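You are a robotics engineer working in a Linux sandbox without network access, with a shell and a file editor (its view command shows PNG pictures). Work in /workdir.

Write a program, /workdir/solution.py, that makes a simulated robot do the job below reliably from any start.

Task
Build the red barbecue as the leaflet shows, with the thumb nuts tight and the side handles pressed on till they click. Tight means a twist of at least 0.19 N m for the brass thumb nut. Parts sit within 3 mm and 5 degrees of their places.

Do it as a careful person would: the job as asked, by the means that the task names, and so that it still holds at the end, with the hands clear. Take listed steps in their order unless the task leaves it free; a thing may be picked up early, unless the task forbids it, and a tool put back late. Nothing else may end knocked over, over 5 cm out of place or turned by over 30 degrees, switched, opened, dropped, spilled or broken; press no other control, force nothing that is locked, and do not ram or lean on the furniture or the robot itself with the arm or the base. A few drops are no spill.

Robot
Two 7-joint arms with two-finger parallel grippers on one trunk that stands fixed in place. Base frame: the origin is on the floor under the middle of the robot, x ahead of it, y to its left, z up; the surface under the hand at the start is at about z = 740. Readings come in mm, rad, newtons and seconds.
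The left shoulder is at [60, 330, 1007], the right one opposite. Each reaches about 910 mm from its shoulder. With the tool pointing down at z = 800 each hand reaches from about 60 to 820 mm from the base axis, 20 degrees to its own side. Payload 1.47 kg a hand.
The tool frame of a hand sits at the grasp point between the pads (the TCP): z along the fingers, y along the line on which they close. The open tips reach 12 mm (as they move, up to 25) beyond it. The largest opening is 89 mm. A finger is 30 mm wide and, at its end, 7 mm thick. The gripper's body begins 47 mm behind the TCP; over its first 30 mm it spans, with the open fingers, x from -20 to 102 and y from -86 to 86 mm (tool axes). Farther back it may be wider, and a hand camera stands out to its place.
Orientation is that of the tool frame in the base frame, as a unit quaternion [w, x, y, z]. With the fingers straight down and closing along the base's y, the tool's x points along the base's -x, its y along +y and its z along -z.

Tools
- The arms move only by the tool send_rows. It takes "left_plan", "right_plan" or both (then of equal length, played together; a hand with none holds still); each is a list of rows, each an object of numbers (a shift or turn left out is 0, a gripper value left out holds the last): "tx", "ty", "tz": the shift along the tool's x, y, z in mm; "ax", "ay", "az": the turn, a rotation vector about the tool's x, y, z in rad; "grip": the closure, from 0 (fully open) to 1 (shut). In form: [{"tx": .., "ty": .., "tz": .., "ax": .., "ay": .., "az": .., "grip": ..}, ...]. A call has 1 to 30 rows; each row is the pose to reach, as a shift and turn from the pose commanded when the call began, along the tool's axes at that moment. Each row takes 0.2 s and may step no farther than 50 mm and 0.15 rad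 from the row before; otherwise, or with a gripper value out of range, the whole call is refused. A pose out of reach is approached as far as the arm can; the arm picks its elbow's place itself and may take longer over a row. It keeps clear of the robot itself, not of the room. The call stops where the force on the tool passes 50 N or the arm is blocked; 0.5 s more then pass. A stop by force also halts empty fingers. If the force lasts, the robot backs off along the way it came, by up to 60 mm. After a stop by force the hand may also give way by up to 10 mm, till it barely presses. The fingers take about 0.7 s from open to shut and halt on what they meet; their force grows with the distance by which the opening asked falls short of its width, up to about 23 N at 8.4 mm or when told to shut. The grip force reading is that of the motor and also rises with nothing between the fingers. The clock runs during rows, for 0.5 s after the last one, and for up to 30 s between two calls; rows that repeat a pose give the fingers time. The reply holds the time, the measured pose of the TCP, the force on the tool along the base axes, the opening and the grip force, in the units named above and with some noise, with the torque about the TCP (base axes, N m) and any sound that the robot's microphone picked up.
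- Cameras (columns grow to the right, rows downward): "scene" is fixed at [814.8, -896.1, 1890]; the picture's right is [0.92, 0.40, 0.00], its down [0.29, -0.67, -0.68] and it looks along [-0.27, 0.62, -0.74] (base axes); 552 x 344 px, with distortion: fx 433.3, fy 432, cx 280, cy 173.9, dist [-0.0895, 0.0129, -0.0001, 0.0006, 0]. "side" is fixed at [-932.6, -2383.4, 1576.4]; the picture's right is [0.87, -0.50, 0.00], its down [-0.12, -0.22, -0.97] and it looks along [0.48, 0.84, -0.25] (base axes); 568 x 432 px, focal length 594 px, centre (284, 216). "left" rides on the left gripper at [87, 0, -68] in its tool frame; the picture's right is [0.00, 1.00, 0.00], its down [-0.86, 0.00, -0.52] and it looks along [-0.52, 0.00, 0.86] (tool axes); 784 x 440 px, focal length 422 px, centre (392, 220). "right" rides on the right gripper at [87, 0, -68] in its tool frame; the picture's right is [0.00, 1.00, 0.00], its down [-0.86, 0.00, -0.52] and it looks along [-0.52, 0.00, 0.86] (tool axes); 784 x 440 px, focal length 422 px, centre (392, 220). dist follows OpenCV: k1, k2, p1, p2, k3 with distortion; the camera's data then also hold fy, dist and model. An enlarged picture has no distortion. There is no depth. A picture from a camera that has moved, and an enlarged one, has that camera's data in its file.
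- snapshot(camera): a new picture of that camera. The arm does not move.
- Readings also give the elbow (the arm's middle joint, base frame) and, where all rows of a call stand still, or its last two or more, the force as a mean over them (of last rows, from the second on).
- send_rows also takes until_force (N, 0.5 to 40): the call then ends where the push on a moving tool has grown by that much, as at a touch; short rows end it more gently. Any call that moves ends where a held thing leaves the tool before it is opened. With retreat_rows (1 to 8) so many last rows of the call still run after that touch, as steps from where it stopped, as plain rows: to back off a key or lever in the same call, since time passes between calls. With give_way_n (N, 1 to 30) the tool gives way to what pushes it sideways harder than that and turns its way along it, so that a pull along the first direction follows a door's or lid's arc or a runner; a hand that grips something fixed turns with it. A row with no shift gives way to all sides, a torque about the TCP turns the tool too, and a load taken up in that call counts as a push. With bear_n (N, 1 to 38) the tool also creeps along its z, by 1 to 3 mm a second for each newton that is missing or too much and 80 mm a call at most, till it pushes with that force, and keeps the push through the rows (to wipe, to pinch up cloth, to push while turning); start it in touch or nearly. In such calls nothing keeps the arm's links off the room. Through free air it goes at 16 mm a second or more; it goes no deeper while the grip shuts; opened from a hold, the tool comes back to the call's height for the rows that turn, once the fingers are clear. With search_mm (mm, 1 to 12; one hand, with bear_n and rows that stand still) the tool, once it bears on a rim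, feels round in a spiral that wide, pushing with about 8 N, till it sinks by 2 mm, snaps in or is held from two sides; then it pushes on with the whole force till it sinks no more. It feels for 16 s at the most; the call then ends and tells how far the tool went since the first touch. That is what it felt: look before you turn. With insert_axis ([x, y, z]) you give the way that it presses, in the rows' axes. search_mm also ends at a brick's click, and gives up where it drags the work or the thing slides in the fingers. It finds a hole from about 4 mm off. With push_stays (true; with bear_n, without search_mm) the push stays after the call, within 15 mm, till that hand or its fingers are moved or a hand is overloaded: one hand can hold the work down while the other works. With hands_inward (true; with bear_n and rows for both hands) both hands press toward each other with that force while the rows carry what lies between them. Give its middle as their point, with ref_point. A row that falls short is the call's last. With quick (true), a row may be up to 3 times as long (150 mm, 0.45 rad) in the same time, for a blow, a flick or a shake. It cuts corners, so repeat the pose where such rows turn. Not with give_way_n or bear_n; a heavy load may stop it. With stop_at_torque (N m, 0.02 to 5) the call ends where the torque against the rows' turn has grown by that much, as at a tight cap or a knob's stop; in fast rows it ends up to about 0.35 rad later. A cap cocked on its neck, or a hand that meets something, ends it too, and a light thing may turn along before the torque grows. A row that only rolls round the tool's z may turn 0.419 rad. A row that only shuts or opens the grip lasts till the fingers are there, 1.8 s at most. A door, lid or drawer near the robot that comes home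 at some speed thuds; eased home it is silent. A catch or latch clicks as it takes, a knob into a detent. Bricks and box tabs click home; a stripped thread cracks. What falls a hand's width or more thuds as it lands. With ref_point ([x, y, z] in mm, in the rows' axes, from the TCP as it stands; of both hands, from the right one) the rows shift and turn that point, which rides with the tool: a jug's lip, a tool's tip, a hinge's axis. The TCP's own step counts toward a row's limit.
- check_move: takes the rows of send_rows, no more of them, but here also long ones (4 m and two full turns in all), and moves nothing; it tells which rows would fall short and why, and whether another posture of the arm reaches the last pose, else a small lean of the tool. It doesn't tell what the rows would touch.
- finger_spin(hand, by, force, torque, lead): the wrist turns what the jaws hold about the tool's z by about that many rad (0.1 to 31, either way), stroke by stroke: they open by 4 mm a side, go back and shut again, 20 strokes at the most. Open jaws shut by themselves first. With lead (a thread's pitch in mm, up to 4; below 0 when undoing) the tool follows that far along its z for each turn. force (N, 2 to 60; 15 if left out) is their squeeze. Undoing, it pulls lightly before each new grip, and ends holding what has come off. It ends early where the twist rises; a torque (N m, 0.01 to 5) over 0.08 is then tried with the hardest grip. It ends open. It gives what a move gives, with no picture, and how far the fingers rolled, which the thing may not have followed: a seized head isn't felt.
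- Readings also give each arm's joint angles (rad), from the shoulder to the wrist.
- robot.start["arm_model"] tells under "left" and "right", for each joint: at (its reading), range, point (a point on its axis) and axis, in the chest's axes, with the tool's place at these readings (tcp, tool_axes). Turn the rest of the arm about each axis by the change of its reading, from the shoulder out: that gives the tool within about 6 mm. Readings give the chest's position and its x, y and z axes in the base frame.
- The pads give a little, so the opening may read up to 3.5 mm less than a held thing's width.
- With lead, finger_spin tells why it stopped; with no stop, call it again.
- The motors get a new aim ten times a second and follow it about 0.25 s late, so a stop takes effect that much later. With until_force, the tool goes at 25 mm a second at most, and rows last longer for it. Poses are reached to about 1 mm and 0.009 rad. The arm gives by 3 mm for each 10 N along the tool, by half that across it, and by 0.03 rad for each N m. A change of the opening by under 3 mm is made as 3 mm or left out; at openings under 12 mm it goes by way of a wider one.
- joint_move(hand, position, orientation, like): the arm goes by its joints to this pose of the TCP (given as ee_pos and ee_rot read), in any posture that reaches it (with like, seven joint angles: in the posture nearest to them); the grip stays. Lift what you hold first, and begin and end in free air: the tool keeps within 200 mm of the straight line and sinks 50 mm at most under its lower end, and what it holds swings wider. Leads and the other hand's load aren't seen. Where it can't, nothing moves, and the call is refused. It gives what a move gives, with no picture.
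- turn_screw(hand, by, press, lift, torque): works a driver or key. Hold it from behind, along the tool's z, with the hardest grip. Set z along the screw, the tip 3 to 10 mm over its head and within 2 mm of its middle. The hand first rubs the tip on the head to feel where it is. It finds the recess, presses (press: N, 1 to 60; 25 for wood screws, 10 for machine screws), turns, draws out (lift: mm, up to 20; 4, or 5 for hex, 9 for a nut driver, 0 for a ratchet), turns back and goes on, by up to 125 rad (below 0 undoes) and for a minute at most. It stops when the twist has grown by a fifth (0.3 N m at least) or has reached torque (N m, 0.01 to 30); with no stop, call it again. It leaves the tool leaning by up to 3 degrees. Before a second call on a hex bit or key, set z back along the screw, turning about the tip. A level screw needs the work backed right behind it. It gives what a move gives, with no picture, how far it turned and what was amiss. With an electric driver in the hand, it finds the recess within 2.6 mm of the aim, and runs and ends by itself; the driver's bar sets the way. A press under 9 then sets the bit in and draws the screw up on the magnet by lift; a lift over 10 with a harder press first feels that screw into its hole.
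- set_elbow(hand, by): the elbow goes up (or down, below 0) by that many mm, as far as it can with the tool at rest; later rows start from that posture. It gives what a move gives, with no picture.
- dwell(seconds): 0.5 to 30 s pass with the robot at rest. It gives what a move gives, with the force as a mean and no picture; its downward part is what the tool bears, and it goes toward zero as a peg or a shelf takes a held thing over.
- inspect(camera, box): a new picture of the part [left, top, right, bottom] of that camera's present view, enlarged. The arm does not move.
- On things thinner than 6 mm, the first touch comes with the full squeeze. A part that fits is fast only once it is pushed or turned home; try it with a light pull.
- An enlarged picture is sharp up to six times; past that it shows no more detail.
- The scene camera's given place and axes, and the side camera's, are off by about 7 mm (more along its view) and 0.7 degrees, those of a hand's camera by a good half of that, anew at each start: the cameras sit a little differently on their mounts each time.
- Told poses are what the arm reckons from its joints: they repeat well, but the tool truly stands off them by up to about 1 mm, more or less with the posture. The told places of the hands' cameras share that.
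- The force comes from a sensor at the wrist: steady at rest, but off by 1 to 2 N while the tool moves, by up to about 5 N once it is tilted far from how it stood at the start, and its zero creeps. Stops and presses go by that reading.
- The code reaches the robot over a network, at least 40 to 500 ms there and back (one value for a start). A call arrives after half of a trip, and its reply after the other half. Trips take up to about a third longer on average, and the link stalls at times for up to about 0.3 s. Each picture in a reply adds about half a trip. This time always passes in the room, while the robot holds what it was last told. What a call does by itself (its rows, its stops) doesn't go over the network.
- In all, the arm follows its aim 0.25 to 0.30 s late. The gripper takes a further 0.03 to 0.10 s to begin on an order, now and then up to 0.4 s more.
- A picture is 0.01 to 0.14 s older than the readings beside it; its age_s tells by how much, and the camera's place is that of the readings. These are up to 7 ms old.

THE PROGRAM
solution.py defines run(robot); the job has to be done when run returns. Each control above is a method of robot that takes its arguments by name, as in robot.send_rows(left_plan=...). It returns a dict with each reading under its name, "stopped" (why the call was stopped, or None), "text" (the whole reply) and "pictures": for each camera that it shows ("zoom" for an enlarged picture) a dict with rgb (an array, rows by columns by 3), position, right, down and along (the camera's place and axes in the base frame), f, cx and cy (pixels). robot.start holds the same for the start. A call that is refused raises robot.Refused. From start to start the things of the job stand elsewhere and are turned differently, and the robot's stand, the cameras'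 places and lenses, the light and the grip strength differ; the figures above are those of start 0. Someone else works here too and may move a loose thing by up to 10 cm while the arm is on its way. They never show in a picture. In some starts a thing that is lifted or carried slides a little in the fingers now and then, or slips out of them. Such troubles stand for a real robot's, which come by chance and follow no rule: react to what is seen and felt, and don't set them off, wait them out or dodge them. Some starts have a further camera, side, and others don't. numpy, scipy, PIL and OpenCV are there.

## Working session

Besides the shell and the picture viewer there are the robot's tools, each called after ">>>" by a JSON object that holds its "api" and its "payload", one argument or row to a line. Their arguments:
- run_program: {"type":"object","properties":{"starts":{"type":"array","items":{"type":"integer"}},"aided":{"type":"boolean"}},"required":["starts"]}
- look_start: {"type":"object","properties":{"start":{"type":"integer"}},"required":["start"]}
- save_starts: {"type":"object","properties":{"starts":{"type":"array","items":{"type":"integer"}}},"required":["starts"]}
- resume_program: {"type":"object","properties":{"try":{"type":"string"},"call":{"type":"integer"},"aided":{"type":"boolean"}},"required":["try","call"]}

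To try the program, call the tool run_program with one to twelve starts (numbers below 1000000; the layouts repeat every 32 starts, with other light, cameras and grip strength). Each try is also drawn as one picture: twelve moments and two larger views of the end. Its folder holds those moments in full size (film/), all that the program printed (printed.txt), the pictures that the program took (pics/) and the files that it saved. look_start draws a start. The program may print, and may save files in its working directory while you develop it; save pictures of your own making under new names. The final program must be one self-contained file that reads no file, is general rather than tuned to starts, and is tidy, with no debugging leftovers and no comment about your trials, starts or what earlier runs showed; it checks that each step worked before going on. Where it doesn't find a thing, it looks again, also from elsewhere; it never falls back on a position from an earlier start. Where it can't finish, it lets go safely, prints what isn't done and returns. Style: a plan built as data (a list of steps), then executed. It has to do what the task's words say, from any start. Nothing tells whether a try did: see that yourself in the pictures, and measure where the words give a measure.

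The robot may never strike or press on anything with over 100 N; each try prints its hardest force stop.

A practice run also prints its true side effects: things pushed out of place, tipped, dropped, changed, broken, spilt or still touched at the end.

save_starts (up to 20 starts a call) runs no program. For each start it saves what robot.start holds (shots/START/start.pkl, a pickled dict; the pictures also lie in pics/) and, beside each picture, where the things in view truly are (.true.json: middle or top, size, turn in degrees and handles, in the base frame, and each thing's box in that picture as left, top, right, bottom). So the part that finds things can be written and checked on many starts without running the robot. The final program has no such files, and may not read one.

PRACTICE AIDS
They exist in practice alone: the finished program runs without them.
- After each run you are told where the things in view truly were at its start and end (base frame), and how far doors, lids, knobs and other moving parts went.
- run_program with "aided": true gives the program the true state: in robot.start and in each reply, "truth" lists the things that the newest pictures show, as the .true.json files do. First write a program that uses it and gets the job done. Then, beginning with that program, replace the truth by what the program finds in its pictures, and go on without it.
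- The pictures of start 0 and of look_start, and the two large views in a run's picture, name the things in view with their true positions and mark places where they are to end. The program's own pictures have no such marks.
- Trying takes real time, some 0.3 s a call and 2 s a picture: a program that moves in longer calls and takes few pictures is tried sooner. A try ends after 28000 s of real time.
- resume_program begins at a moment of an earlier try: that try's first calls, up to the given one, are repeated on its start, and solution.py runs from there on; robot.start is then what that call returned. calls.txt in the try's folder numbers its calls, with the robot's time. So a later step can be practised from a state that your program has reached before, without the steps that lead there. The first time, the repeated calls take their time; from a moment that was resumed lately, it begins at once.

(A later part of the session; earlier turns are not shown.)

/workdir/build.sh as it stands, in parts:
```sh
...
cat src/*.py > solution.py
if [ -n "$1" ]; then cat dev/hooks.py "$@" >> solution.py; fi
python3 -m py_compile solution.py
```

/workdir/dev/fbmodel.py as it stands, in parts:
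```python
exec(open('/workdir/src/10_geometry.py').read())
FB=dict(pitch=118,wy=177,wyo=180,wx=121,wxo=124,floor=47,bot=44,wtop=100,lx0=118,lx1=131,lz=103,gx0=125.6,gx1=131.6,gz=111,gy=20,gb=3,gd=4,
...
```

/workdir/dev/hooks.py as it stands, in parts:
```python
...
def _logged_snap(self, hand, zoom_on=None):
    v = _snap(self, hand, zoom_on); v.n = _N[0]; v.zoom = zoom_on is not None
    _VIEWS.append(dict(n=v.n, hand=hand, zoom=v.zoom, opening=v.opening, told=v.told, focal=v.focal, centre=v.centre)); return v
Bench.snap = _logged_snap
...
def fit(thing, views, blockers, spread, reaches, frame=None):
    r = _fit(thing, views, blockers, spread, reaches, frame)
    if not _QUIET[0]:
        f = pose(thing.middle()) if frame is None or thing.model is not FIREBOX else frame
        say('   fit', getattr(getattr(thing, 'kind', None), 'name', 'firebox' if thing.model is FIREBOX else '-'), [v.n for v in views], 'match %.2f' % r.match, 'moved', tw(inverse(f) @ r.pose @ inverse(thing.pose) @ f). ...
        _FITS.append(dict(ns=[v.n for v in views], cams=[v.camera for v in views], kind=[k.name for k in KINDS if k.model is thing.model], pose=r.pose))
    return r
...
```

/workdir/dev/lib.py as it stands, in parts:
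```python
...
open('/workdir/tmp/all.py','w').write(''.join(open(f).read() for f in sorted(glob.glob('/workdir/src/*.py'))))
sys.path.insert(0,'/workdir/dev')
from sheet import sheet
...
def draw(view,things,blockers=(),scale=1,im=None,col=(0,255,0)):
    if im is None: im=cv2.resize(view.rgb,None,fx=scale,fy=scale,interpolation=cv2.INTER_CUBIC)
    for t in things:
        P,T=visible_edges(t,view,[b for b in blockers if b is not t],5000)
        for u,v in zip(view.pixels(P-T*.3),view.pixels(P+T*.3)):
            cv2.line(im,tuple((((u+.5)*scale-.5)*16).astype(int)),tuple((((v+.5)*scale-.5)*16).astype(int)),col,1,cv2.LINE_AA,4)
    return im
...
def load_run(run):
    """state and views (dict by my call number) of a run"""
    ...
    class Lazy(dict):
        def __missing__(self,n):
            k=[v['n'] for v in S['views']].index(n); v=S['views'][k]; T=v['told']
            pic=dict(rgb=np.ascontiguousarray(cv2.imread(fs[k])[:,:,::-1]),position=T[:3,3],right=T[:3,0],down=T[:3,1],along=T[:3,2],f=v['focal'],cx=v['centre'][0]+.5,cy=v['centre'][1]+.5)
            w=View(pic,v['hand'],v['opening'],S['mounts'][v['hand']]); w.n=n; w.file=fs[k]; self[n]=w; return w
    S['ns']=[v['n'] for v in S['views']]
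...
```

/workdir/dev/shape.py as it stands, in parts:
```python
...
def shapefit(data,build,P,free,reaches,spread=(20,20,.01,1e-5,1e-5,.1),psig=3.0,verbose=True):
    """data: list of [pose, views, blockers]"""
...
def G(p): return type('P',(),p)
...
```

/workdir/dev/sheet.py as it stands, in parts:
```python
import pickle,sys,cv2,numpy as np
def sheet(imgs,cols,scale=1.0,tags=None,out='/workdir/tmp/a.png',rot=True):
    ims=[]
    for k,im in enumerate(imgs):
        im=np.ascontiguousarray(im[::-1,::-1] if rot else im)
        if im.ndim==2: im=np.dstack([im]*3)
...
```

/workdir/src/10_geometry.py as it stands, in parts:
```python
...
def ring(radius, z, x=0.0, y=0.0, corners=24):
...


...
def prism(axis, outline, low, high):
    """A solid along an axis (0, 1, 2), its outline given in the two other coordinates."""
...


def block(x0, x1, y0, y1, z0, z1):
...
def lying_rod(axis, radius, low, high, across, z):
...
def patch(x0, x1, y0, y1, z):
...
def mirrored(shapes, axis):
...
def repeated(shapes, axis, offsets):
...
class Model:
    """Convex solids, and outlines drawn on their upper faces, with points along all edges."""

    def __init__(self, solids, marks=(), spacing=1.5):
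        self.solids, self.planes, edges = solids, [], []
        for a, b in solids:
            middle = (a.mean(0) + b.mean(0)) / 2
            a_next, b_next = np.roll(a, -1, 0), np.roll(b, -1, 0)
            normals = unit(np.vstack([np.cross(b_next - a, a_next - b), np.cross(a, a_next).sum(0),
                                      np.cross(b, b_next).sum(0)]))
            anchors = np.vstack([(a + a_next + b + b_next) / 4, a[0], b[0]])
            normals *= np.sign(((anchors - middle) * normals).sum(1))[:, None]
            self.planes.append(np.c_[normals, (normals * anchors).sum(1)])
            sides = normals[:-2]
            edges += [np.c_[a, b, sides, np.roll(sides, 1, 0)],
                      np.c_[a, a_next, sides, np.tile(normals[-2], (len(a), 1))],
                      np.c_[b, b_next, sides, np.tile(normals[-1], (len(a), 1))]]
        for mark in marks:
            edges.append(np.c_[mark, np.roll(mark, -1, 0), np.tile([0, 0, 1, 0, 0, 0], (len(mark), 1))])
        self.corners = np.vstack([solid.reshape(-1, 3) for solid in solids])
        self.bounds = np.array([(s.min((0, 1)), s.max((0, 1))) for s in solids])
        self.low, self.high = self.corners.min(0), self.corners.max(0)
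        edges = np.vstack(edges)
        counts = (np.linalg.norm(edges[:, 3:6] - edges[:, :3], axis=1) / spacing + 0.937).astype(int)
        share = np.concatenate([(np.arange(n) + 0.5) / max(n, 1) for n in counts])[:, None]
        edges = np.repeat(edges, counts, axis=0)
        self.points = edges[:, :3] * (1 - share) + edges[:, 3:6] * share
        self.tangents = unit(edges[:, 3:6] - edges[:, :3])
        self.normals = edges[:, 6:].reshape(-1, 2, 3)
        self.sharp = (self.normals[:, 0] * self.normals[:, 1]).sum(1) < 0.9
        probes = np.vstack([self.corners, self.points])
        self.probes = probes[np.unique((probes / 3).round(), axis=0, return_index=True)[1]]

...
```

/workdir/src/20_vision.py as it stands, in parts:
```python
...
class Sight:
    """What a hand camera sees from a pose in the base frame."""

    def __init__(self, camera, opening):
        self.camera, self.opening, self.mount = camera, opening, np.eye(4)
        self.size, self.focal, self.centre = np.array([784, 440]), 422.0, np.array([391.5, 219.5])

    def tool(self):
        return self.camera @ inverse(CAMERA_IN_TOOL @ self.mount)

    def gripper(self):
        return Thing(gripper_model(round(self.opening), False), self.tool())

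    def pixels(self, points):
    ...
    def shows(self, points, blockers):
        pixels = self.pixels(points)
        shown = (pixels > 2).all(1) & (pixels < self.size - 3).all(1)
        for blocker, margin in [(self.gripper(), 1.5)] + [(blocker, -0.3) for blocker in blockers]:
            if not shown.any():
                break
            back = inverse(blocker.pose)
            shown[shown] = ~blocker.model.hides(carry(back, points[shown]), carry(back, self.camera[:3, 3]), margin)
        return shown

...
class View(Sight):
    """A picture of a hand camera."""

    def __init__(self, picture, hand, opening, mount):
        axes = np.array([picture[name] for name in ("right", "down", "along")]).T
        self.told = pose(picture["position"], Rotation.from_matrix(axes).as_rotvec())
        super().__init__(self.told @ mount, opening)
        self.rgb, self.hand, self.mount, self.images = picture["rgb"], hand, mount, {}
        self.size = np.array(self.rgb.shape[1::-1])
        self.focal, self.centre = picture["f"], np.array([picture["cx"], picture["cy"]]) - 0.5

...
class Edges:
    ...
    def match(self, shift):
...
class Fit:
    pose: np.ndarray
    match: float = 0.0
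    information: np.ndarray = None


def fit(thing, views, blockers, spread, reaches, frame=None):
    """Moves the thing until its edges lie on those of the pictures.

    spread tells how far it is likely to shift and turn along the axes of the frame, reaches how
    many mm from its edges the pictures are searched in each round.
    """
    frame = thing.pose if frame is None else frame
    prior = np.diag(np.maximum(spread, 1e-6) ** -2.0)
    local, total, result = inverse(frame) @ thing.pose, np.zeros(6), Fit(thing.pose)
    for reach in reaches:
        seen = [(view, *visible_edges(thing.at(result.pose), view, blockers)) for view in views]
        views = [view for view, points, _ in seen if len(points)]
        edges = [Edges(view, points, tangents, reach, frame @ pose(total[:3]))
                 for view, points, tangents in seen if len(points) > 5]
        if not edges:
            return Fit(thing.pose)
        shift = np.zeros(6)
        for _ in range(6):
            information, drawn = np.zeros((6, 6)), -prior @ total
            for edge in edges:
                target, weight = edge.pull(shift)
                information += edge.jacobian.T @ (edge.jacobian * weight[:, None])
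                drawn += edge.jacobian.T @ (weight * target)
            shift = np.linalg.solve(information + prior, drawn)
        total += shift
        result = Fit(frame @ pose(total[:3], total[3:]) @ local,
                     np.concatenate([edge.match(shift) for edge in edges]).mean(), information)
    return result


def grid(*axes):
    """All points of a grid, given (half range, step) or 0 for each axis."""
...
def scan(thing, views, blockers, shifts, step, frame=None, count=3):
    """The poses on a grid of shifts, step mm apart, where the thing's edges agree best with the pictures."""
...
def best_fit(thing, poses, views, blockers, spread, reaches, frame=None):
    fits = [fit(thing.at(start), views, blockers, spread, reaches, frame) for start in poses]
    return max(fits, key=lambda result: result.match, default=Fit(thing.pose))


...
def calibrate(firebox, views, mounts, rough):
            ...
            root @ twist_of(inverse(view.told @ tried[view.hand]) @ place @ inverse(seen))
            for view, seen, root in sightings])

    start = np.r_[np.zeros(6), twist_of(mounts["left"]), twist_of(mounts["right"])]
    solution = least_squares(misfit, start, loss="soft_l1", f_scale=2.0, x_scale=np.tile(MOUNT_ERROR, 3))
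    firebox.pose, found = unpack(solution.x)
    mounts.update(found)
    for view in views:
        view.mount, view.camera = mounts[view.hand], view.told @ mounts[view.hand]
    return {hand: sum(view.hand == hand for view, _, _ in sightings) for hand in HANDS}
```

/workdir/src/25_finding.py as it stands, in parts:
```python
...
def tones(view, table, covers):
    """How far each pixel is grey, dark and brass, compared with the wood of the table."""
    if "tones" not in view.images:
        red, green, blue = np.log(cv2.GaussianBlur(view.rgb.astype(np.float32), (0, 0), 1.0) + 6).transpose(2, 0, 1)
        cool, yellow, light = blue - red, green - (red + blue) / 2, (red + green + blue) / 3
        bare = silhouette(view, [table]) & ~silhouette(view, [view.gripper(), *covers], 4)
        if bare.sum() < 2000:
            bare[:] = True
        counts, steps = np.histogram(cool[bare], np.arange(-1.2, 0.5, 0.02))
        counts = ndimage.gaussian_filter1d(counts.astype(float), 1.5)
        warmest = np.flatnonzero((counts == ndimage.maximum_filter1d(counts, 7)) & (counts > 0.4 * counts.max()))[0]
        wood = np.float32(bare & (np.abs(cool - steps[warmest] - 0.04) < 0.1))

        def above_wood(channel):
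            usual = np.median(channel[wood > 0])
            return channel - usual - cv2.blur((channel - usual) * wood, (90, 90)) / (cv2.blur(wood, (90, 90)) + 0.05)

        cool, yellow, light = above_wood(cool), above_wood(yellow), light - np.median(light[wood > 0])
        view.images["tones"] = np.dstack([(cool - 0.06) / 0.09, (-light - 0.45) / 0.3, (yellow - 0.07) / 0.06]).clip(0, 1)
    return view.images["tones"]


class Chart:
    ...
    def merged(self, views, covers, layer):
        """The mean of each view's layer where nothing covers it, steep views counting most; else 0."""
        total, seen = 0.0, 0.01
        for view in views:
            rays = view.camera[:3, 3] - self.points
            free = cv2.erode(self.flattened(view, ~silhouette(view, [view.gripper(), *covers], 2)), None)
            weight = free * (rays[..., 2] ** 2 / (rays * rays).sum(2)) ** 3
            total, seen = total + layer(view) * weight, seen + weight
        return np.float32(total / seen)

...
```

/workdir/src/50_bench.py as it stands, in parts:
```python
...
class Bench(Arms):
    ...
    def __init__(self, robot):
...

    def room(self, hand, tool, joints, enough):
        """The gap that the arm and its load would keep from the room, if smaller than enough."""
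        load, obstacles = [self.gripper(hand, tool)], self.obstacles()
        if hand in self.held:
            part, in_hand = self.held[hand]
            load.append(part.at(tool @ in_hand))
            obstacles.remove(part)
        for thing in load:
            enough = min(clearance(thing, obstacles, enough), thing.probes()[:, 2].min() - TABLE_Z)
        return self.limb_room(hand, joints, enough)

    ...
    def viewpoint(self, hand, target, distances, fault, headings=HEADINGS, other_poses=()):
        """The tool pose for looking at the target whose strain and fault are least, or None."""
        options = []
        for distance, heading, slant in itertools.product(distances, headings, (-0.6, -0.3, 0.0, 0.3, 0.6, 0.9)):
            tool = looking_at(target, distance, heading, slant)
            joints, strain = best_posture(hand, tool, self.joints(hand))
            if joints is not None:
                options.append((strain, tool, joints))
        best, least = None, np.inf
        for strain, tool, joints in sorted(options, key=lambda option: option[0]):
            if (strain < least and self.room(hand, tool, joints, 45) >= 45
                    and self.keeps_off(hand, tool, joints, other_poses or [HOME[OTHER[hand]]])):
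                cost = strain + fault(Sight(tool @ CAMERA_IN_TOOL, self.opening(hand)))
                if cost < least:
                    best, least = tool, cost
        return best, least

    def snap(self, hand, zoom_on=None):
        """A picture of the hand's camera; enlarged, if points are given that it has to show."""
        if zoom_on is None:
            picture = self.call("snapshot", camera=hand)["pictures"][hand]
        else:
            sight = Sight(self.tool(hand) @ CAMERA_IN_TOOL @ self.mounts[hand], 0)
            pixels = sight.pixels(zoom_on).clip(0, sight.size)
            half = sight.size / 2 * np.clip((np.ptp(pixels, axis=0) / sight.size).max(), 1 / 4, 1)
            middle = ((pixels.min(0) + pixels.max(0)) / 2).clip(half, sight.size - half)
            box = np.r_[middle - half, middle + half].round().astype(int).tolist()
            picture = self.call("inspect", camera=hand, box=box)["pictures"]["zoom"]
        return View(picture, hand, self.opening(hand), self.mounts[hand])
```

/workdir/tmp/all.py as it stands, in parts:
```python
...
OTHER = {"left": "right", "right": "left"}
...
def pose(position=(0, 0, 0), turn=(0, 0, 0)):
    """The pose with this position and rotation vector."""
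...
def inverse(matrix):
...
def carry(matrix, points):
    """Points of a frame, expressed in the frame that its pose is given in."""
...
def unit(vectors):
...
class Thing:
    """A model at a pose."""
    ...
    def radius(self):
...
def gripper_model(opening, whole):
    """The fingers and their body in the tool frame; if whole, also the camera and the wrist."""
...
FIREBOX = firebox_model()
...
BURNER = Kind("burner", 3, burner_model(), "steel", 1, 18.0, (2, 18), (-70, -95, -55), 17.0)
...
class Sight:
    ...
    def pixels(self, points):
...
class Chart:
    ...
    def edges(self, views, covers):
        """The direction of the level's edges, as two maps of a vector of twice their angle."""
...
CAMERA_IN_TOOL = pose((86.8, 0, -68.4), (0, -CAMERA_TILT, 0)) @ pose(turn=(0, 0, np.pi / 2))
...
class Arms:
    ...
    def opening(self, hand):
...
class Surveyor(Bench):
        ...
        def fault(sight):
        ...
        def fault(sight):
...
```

```bash
cd /workdir && cp -r src tmp/src_v1 && python3 - <<'E'
import re
def sub(path, old, new, count=1):
    s=open(path).read(); assert old in s,(path,old); open(path,'w').write(s.replace(old,new,count))
v='src/20_vision.py'
sub(v,'''    def __init__(self, camera, opening):
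        self.camera, self.opening, self.mount = camera, opening, np.eye(4)
        self.size, self.focal, self.centre = np.array([784, 440]), 422.0, np.array([391.5, 219.5])

    def tool(self):
        return self.camera @ inverse(CAMERA_IN_TOOL @ self.mount)

    def gripper(self):
        return Thing(gripper_model(round(self.opening), False), self.tool())
''','''    def __init__(self, camera, grippers=()):
        self.camera, self.grippers = camera, list(grippers)
        self.size, self.focal, self.centre = np.array([784, 440]), 422.0, np.array([391.5, 219.5])
''')
sub(v,"[(self.gripper(), 1.5)] + [(blocker, -0.3) for blocker in blockers]","[(gripper, 2.0) for gripper in self.grippers] + [(thing, -0.3) for thing in blockers]")
sub(v,"def __init__(self, picture, hand, opening, mount):","def __init__(self, picture, hand, mount, grippers):")
sub(v,"super().__init__(self.told @ mount, opening)","super().__init__(self.told @ mount, grippers)")
sub(v,"self.rgb, self.hand, self.mount, self.images = picture[\"rgb\"], hand, mount, {}","self.rgb, self.hand, self.images = picture[\"rgb\"], hand, {}")
sub(v,"view.mount, view.camera = mounts[view.hand], view.told @ mounts[view.hand]","view.camera = view.told @ mounts[view.hand]")
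sub(v,'''    match: float = 0.0
    information: np.ndarray = None
''','''    match: float = 0.0      # the share of the edges that the pictures show where they should
    weakest: float = 0.0    # that of the edges that fix it along its length or across it, whichever is less
    information: np.ndarray = None

    def merit(self):
        return 0.7 * self.match + 0.3 * self.weakest
''')
sub(v,'''        result = Fit(frame @ pose(total[:3], total[3:]) @ local,
                     np.concatenate([edge.match(shift) for edge in edges]).mean(), information)
''','''        matches = np.concatenate([edge.match(shift) for edge in edges])
        shares = (unit(np.vstack([edge.jacobian[:, :3] for edge in edges])) @ local[:3, :2]) ** 2
        result = Fit(frame @ pose(total[:3], total[3:]) @ local, matches.mean(),
                     ((matches @ shares + 2 * matches.mean()) / (shares.sum(0) + 2)).min(), information)
''')
sub(v,'''    return max(fits, key=lambda result: result.match, default=Fit(thing.pose))
''','''    return max(fits, key=Fit.merit, default=Fit(thing.pose))


def locate(thing, views, blockers, spread, bounds, frame):
    """The fit of a thing that is likely off by no more than the spread, but may be anywhere within the bounds."""
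    near = max((fit(thing, views, blockers, spread, reaches, frame) for reaches in ((1.5, 0.8, 0.4), (3, 1.5, 0.8, 0.4))),
               key=Fit.merit)
    if min(near.match, near.weakest + 0.1) > 0.62:
        return near
    steps = np.repeat([2.0, 2.5 / thing.radius()], 3)
    poses = scan(thing, views, blockers, grid(*zip(bounds, steps)), 2.0, frame, count=4)
    far = best_fit(thing, poses, views, blockers, spread, (2, 1.2, 0.8, 0.4), frame)
    return far if far.merit() > near.merit() + 0.02 else near
''')
f='src/25_finding.py'
sub(f,"[view.gripper(), *covers], 4","[*view.grippers, *covers], 4")
sub(f,"[view.gripper(), *covers], 2","[*view.grippers, *covers], 2")
b='src/50_bench.py'
sub(b,'''    def room(self, hand, tool, joints, enough):''','''    def grippers_in_sight(self, hand, tool):
        """What the hand's camera has before it of both grippers, with the hand at this pose."""
        return [Thing(gripper_model(round(self.opening(hand)), False), tool), self.gripper(OTHER[hand])]

    def sight(self, hand, tool):
        return Sight(tool @ CAMERA_IN_TOOL @ self.mounts[hand], self.grippers_in_sight(hand, tool))

    def room(self, hand, tool, joints, enough):''')
sub(b,"fault(Sight(tool @ CAMERA_IN_TOOL, self.opening(hand)))","fault(self.sight(hand, tool))")
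sub(b,"sight = Sight(self.tool(hand) @ CAMERA_IN_TOOL @ self.mounts[hand], 0)","sight = self.sight(hand, self.tool(hand))")
sub(b,"return View(picture, hand, self.opening(hand), self.mounts[hand])","return View(picture, hand, self.mounts[hand], self.grippers_in_sight(hand, self.tool(hand)))")
# dev side
sub('dev/hooks.py',"opening=v.opening, told","opening=self.opening(hand), tool=self.tool(hand), other=(self.tool(OTHER[hand]), self.opening(OTHER[hand])), told")
sub('dev/lib.py',"w=View(pic,v['hand'],v['opening'],S['mounts'][v['hand']]);","w=View(pic,v['hand'],S['mounts'][v['hand']],[Thing(gripper_model(round(v['opening']),False),v.get('tool',T@inverse(CAMERA_IN_TOOL)))]+([Thing(gripper_model(round(v['other'][1]),True),v['other'][0])] if 'other' in v else []));")
E
grep -h "fit burner\|fit thumb" runs/01[67]_start65/dev.txt | cut -c1-120 | head -40
```

```text
[48]    fit burner [48] match 0.43 moved [ 0.5  1.5  1.   1.  -1.4  0.4]
[58]    fit burner [56, 58] match 0.62 moved [  0.3  -0.4  -1.5 -16.7   8.   -6.8]
[65]    fit burner [63, 65] match 0.43 moved [  -0.4    2.8   -4.6 -393.3  -60.8   -6.5]
[69]    fit burner [69] match 0.37 moved [ 0.6 -0.6 -1.7 -1.6  7.4 -9.4]
[79]    fit burner [77, 79] match 0.64 moved [  1.9  -0.1   1.3 -12.7   6.   -9.6]
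[86]    fit burner [84, 86] match 0.59 moved [  0.5   0.1  -0.3  -1.3  16.  -13.3]
[91]    fit burner [91] match 0.35 moved [ 0.6 -0.2 -0.9 -0.1  6.5 -6.9]
[101]    fit burner [99, 101] match 0.60 moved [  1.   -0.2   1.1 -38.   19.9 -14.3]
[108]    fit burner [106, 108] match 0.53 moved [  1.    0.2  -0.7  -4.2  18.9 -16.7]
[48]    fit burner [48] match 0.48 moved [ 0.2  1.4  0.2 -0.1  2.8  2.9]
[58]    fit burner [56, 58] match 0.58 moved [  0.4   0.6   0.3 -69.8  -1.3   3.6]
[65]    fit burner [63, 65] match 0.56 moved [  0.7   0.1   1.9 -11.7  -4.8   6.1]
[69]    fit burner [69] match 0.38 moved [ 0.1 -0.8 -2.1 -1.3  7.5 -9.5]
[79]    fit burner [77, 79] match 0.47 moved [ 1.6  1.2  3.1 -1.   7.4 -0.7]
[86]    fit burner [84, 86] match 0.55 moved [ 0.7 -0.1  0.2 26.9  0.1 -2. ]
[91]    fit burner [91] match 0.36 moved [ 0.1 -0.3 -1.9 -0.9  6.6 -6.3]
[101]    fit burner [99, 101] match 0.52 moved [   1.7    1.     3.3 -145.8   29.1   -2.8]
[105]    fit burner [103, 105] match 0.52 moved [ 0.6  0.1 -0.5 -9.6  5.2 -4.2]
[112]    fit burner [110, 112] match 0.53 moved [ 0.5  0.2 -0.6 -4.7  1.4  3.7]
[121]    fit thumb nut [121] match 0.74 moved [ 1.   1.  -0.9 -0.5  0.3 -0.6]
[142]    fit thumb nut [142] match 0.82 moved [ 1.7  0.1 -0.4 -0.3 -0.9 -1.9]
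[152]    fit thumb nut [150, 152] match 0.67 moved [-1.6 -0.4 -1.1  9.7 64.1 -3.7]
[161]    fit thumb nut [158, 161] match 0.68 moved [ 0.6 -0.2 -7.8 -4.5 51.1 -3.9]
[168]    fit thumb nut [168] match 0.77 moved [ 0.1 -0.1 -0.9 -0.3  0.2 -4.7]
[180]    fit thumb nut [178, 180] match 0.71 moved [-0.   1.2  0.3 -8.3 30.7 -1.1]
[188]    fit thumb nut [186, 188] match 0.19 moved [  -0.5    2.7    4.9 -206.3  161.7   21.5]
[196]    fit thumb nut [196] match 0.76 moved [ 0.6  0.4 -0.4  0.5  0.  -1.4]
[206]    fit thumb nut [204, 206] match 0.72 moved [ 0.1  1.3 -0.5 39.1  2.9 -2.6]
[214]    fit thumb nut [212, 214] match 0.26 moved [   2.6    1.6   -1.9 -166.4 -210.9   55.2]
```

```bash
cd /workdir && python3 tmp/show.py 017 69 77 79 86 && cp tmp/a.png tmp/b.png && python3 tmp/show.py 017 69 77 79 86 -p
```

```text
(no output)
```

View /workdir/tmp/b.png

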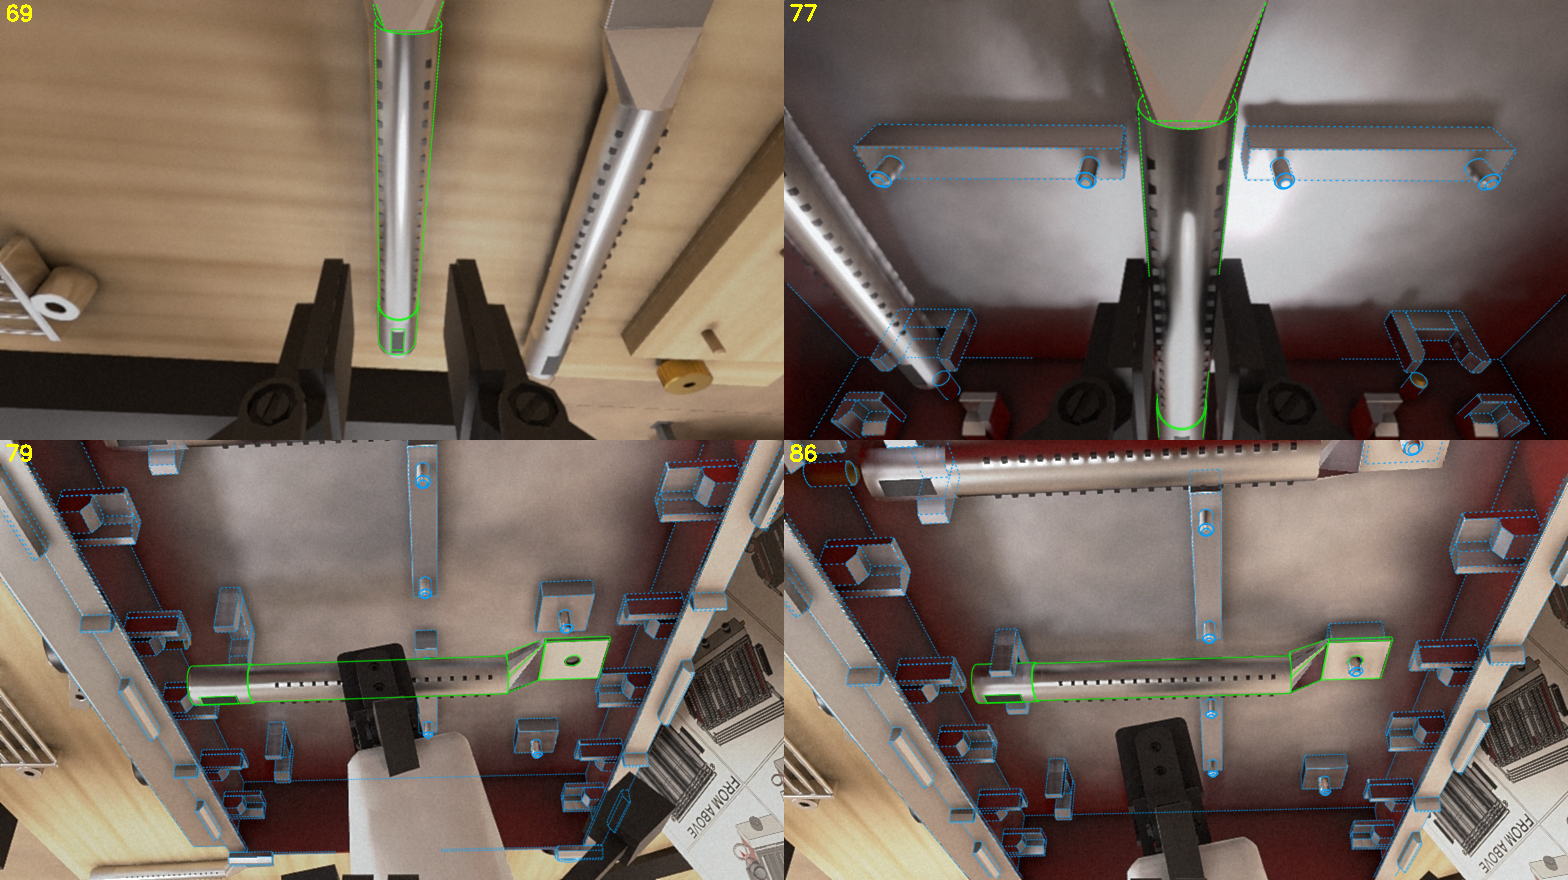

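View /workdir/tmp/a.png

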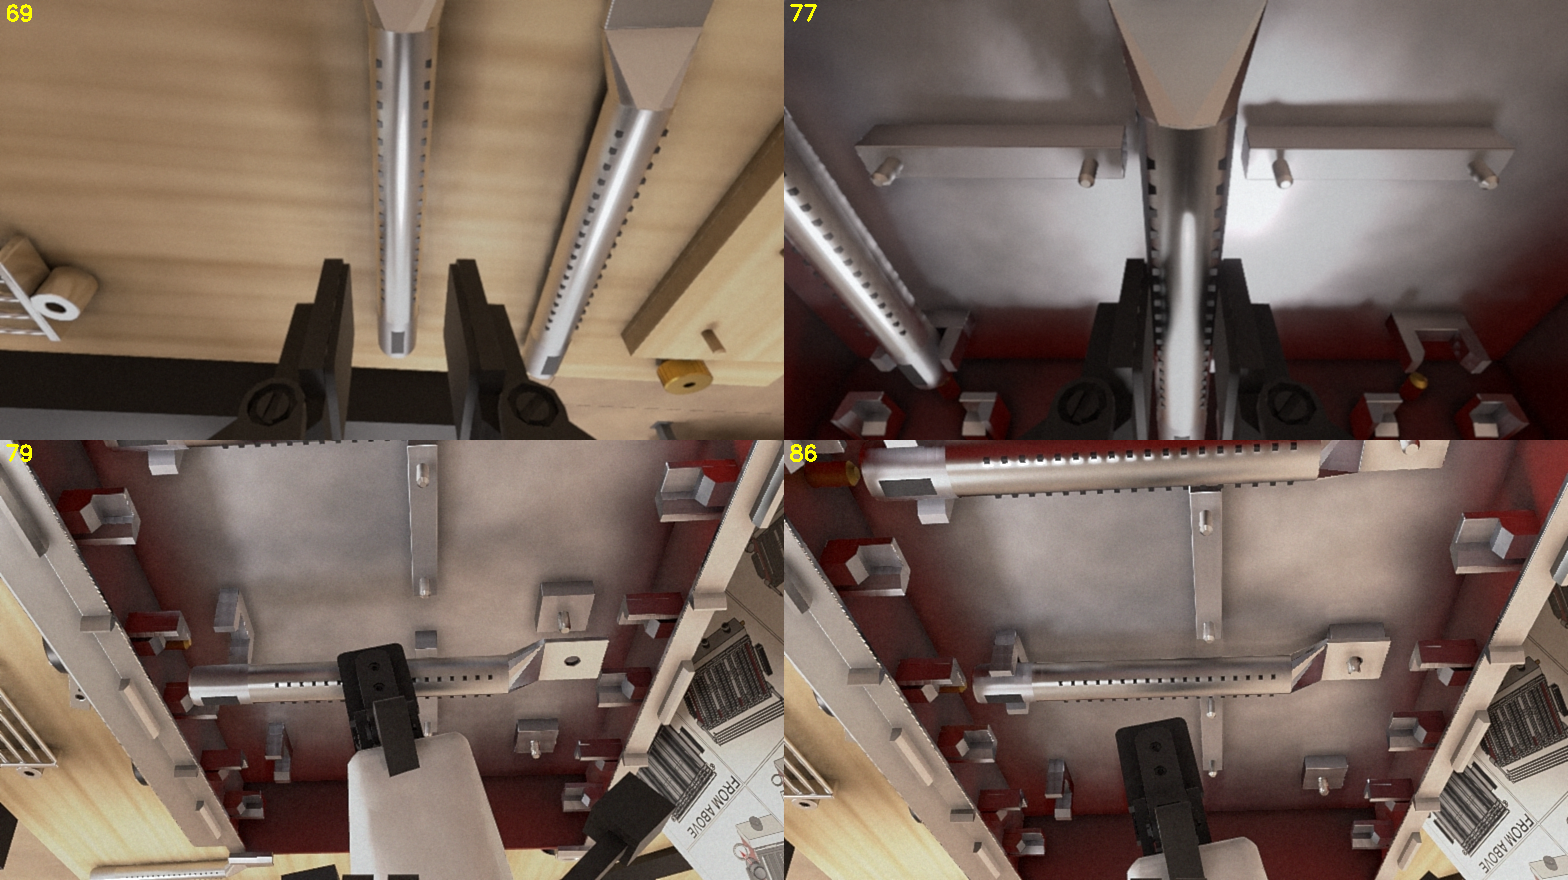

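```bash
cd /workdir && cat dev/shape.py; cat > tmp/q.py <<'E'
import sys; sys.path.insert(0,'/workdir/dev')
from lib import *
S,W=load_run('017')
def rect(n,plane,box,sc=8):
    v=W[n]; f=[f for f in S['fits'] if n in f['ns'] and f['kind']][-1]; v.camera=f['cams'][f['ns'].index(n)]
    xs=np.arange(box[0],box[1],1/sc); ys=np.arange(box[3],box[2],-1/sc)
    X,Y=np.meshgrid(xs,ys); P=np.dstack([X,Y,X*0+plane])
    im=cv2.remap(v.rgb,*np.float32(v.pixels(carry(f['pose'],P))).transpose(2,0,1),cv2.INTER_CUBIC)
    for x in range(-190,20,10): cv2.line(im,(int((x-box[0])*sc),0),(int((x-box[0])*sc),10 if x%50 else 20),(0,255,0),1)
    for y in range(-15,20,5): cv2.line(im,(0,int((box[3]-y)*sc)),(10 if y else 20,int((box[3]-y)*sc)),(0,255,0),1)
    return im
cv2.imwrite('tmp/a.png',np.vstack([rect(n,16.3,(-192,18,-17,17)) for n in (69,77,86,58)])[:,:,::-1])
E
python3 tmp/q.py
```

```text
from lib import *
def shapefit(data,build,P,free,reaches,spread=(20,20,.01,1e-5,1e-5,.1),psig=3.0,verbose=True):
    """data: list of [pose, views, blockers]"""
    P=dict(P)
    for reach in reaches:
        m=build(P); D=[(build({**P,k:P[k]+1e-4}).points-m.points)/1e-4 for k in free]
        nx=len(free)+6*len(data); rows=[]
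        for j,(T,views,blk) in enumerate(data):
            for v in views:
                eye=carry(inverse(T),v.camera[:3,3]); i=np.flatnonzero(m.outline(eye)); i=i[v.shows(carry(T,m.points[i]),blk)]; i=i[~m.hides(m.points[i],eye)]
                if len(i)<6: continue
                e=Edges(v,carry(T,m.points[i]),m.tangents[i]@T[:3,:3].T,reach,T)
                J=np.zeros((len(i),nx)); J[:,len(free)+6*j:len(free)+6*j+6]=e.jacobian
                for k,d in enumerate(D): J[:,k]=(e.jacobian[:,:3]*d[i]).sum(1)
                e.jacobian=J; rows.append(e)
        sig=np.r_[np.full(len(free),psig),np.tile(spread,len(data))]; x=np.zeros(nx)
        for it in range(8):
            A=np.diag(1/sig**2); b=np.zeros(nx)
            for e in rows:
                t,w=e.pull(x); A+=e.jacobian.T@(e.jacobian*w[:,None]); b+=e.jacobian.T@(w*t)
            x=np.linalg.solve(A,b)
        for k,n in enumerate(free): P[n]+=x[k]
        for j,d in enumerate(data): y=x[len(free)+6*j:][:6]; d[0]=d[0]@pose(y[:3],y[3:])
    sd=np.sqrt(np.diag(np.linalg.inv(A)))
    if verbose: print(', '.join(f'{k}={P[k]:.2f}'+(f'(±{sd[j]:.1f})' if sd[j]>.15 else '') for j,k in enumerate(free)),'match %.2f'%np.concatenate([e.match(x) for e in rows]).mean())
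    return P
def G(p): return type('P',(),p)
def tri(obs):
    A=np.zeros((3,3));b=np.zeros(3)
    for v,(u,w) in obs:
        d=unit(v.camera[:3,:3]@np.r_[(np.array([u,w])-v.centre)/v.focal,1]); M=np.eye(3)-np.outer(d,d); A+=M;b+=M@v.camera[:3,3]
    return np.linalg.solve(A,b)
def onplane(v,uv,z):
    d=v.camera[:3,:3]@np.r_[(np.array(uv)-v.centre)/v.focal,1]; return v.camera[:3,3]+d*(z-v.camera[2,3])/d[2]
```

View /workdir/tmp/a.png

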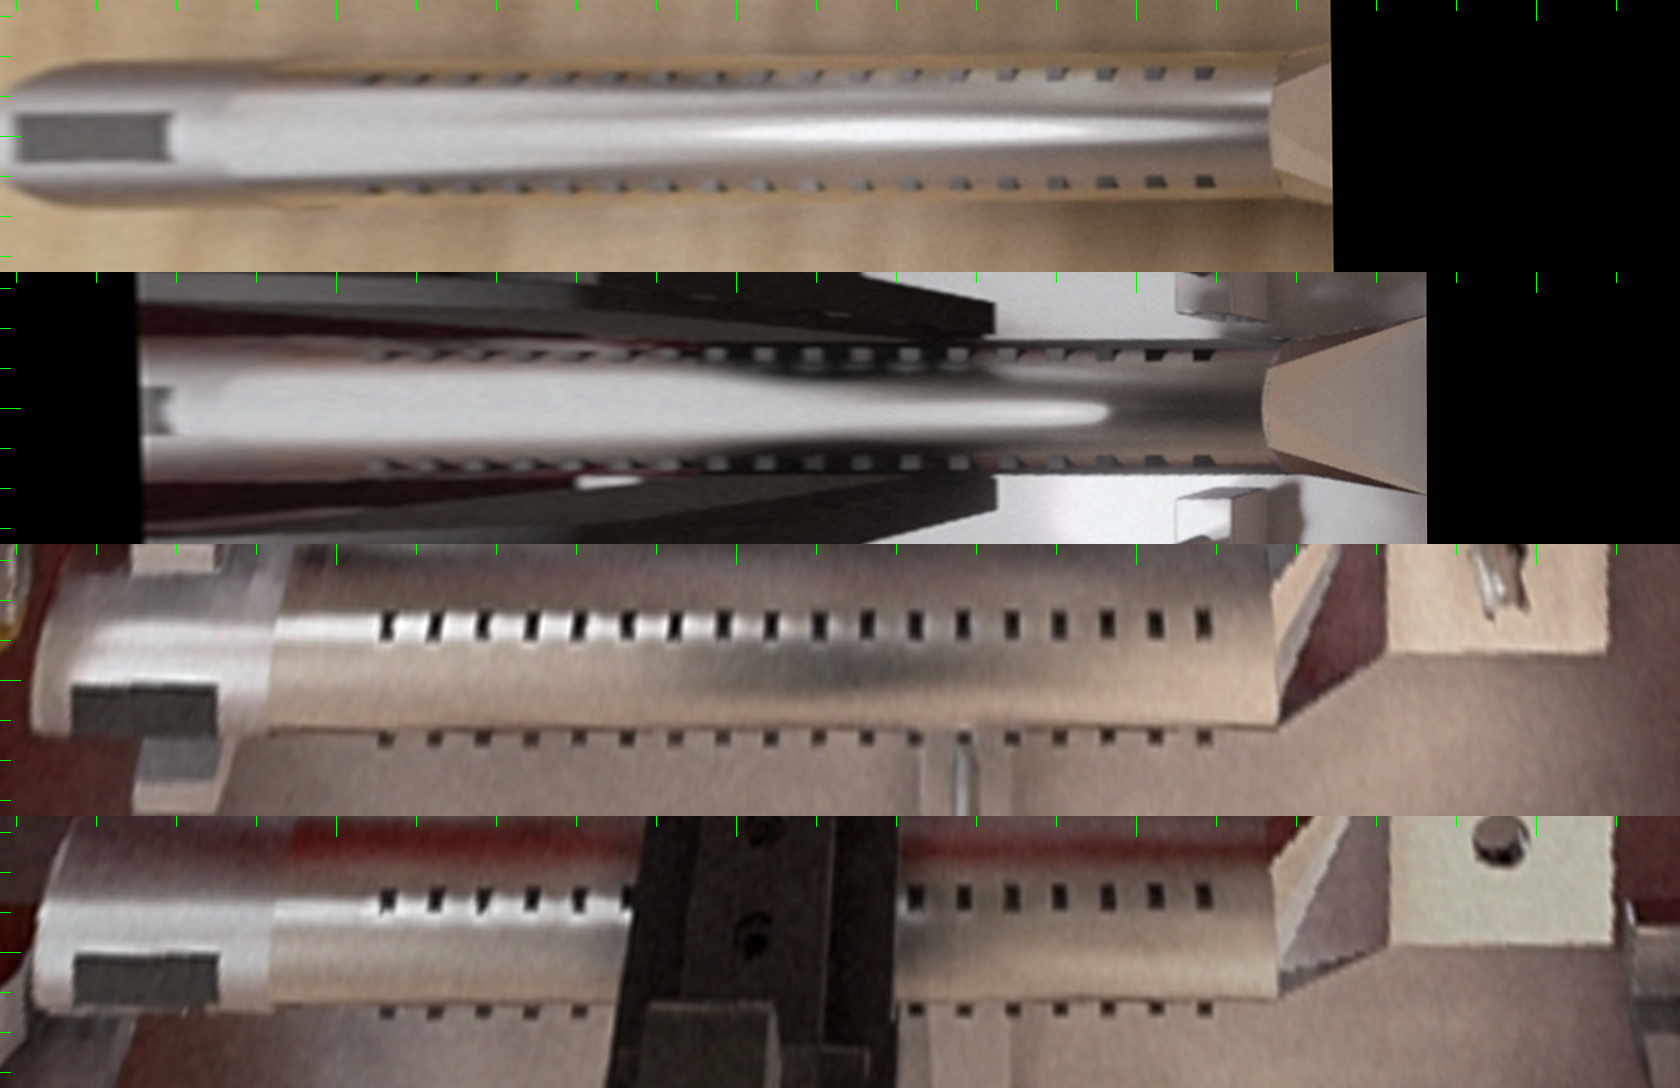

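```bash
cd /workdir && python3 - <<'E'
def sub(path, old, new, count=1):
    s=open(path).read(); assert old in s,(path,old); open(path,'w').write(s.replace(old,new,count))
g='src/10_geometry.py'
sub(g,'''    """Convex solids, and outlines drawn on their upper faces, with points along all edges."""

    def __init__(self, solids, marks=(), spacing=1.5):
        self.solids, self.planes, edges = solids, [], []
        for a, b in solids:''','''    """Convex solids, with points along their edges and along the outlines (marks) on their upper faces.

    Details are solids that show but are too small to hide or to hit anything.
    """

    def __init__(self, solids, marks=(), spacing=1.5, details=()):
        self.solids, self.planes, edges = solids, [], []
        for a, b in (*solids, *details):''')
sub(g,"        self.corners = np.vstack([solid","        self.planes = self.planes[:len(solids)]\n        self.corners = np.vstack([solid")
E
cat > tmp/q.py <<'E'
import sys; sys.path.insert(0,'/workdir/dev')
from shape import *
data=[]
for r,groups in (('017',[(48,),(69,),(91,),(56,58),(63,65),(77,79),(84,86),(110,112)]),('016',[(77,79),(99,101),(106,108)])):
  S,W=load_run(r); fb=Thing(FIREBOX,S['firebox'])
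  for g in groups:
    f=[f for f in S['fits'] if tuple(f['ns'])==g and f['kind']][-1]; vs=[W[n] for n in g]
    if len(g)==2:
        vs[1].grippers.append(Thing(gripper_model(18,True),vs[0].grippers[0].pose))
        for v in vs:
            seen=fit(fb,[v],[Thing(BURNER.model,f['pose'])],(1,1,1,.003,.003,.003),(2,1,.5),v.camera); v.camera=fb.pose@inverse(seen.pose)@v.camera
        data.append([f['pose'],vs,[fb]])
    else: data.append([f['pose'],vs,[]])
def build(P):
    p=G(P)
    neck=np.array([prism(0,[(-p.tw,0),(p.tw,0),(p.tw,p.tab),(-p.tw,p.tab)],p.x1,0)[0],prism(0,[(-p.nw2,p.nz2),(p.nw2,p.nz2),(p.nw,p.nz),(-p.nw,p.nz)],p.x2,0)[0]])
    ports=repeated(mirrored([block(p.px-p.pl,p.px+p.pl,p.py0,p.py1,14,p.pz)],1),0,-p.pitch*np.arange(18))
    m=Model([block(p.x1,p.x0,-p.tw,p.tw,0,p.tab),neck,lying_rod(0,p.r,p.x3,p.x2,0,p.az),lying_rod(0,p.r2,p.x4,p.x3,0,p.az)],[ring(p.hole,p.tab),patch(p.a0,p.a1,-p.aw,p.aw,p.azz)],1.3,ports)
    return m
P=dict(tw=14,tab=2,x0=15,x1=-15,x2=-33,x3=-157.6,x4=-187,nw2=9,nz2=7,nw=5,nz=16.7,px=-41.6,pl=.9,py0=5.9,py1=7.7,pz=16.6,pitch=6,r=9,r2=9.5,az=9.5,hole=3.5,a0=-182.6,a1=-164.6,aw=3,azz=19.3)
free=[k for k in P if k not in('tab',)]
for reaches in ((1.2,.8),(.6,.4),(.4,.3)):
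    P=shapefit(data,build,P,free,reaches,spread=(3,3,3,.05,.03,.03),psig=1.0)
m=build(P); ims=[]
for T,vs,blk in [data[i] for i in (1,5,6)]:
    for v in vs: ims.append(draw(v,[Thing(m,T)],blk,scale=1))
    print([round(fit(Thing(m,T),[v],blk,[.01]*3+[1e-5]*3,(.4,)).match,2) for v in vs])
cv2.imwrite('tmp/a.png',np.vstack([np.hstack(ims[:2]),np.hstack([cv2.resize(ims[2],(784,440)),cv2.resize(ims[4],(784,440))])])[:,:,::-1])
E
python3 tmp/q.py
```

```text
tw=14.35, x0=14.95, x1=-14.73, x2=-32.01, x3=-156.87, x4=-185.74, nw2=9.21, nz2=3.34(±0.2), nw=4.88, nz=16.30, px=-40.43, pl=0.05, py0=7.47, py1=8.03, pz=14.36, pitch=6.04, r=9.03, r2=9.61, az=8.05, hole=3.33, a0=-180.65(±0.2), a1=-162.99(±0.2), aw=3.28, azz=17.63 match 0.61
tw=14.46, x0=14.95, x1=-14.70, x2=-32.05, x3=-156.94, x4=-185.83, nw2=8.48, nz2=2.91(±0.2), nw=4.93, nz=16.33, px=-40.06, pl=0.03, py0=7.79, py1=7.78, pz=14.63, pitch=6.02, r=9.13, r2=9.73, az=7.95, hole=3.51, a0=-180.76(±0.2), a1=-163.07(±0.2), aw=3.02, azz=17.59 match 0.67
tw=14.21, x0=14.96, x1=-14.69, x2=-32.09, x3=-156.96, x4=-185.94, nw2=7.84, nz2=2.79(±0.2), nw=4.99, nz=16.79, px=-40.08, pl=-0.00, py0=7.75, py1=7.73, pz=14.63(±1.0), pitch=5.99, r=9.15, r2=9.78, az=8.45, hole=3.47, a0=-180.78(±0.2), a1=-163.05(±0.2), aw=3.01, azz=18.37 match 0.69
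[np.float64(0.52)]
[np.float64(0.64), np.float64(0.8)]
[np.float64(0.65), np.float64(0.77)]
```

```bash
cd /workdir && python3 - <<'E'
s=open('tmp/q.py').read()
s=s.replace("x2=-33,x3=-157.6,x4=-187,nw2=9,nz2=7,nw=5,nz=16.7,px=-41.6,pl=.9,py0=5.9,py1=7.7,pz=16.6,pitch=6,r=9,r2=9.5,az=9.5,hole=3.5,a0=-182.6,a1=-164.6,aw=3,azz=19.3","x2=-32,x3=-157,x4=-186.3,nw2=8,nz2=3,nw=5,nz=16.8,px=-41,pl=.9,py0=5.9,py1=7.7,pz=16.2,pitch=6,r=9,r2=9.5,az=9,hole=3.5,a0=-181,a1=-163,aw=3,azz=18.7")
s=s.replace("""free=[k for k in P if k not in('tab',)]
for reaches in ((1.2,.8),(.6,.4),(.4,.3)):""","""for reaches,fix in (((.8,.6),list(P)),((.5,.4),('tab','pl','py0','py1','pz','az')),((.3,.3),('tab','pl')),((.25,.25),('tab',))):
    free=[k for k in P if k not in fix]""")
open('tmp/q.py','w').write(s)
E
python3 tmp/q.py
```

```text
 match 0.64
tw=14.19, x0=14.96, x1=-14.69, x2=-32.05, x3=-156.94, x4=-185.94, nw2=7.04, nz2=2.38(±0.2), nw=5.00, nz=17.07, px=-40.99, pitch=5.99, r=9.12, r2=9.77, hole=3.45, a0=-180.73(±0.2), a1=-162.96(±0.2), aw=3.00, azz=18.98 match 0.68
tw=14.34, x0=14.96, x1=-14.69, x2=-32.05, x3=-156.87, x4=-185.83, nw2=6.39(±0.2), nz2=1.29(±0.2), nw=4.95, nz=16.45, px=-40.97, py0=5.85, py1=7.52, pz=15.49, pitch=5.99, r=9.13, r2=9.74, az=8.05, hole=3.51, a0=-180.72(±0.2), a1=-162.99(±0.2), aw=3.03, azz=17.81 match 0.69
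tw=14.36, x0=14.96, x1=-14.69, x2=-32.03, x3=-156.88, x4=-185.82, nw2=6.44(±0.2), nz2=1.33(±0.2), nw=4.96, nz=16.41, px=-40.96, pl=0.83, py0=5.86, py1=7.49, pz=15.51, pitch=5.99, r=9.12, r2=9.74, az=8.05, hole=3.51, a0=-180.72(±0.2), a1=-163.00(±0.2), aw=3.03, azz=17.80 match 0.69
[np.float64(0.53)]
[np.float64(0.66), np.float64(0.79)]
[np.float64(0.65), np.float64(0.77)]
```

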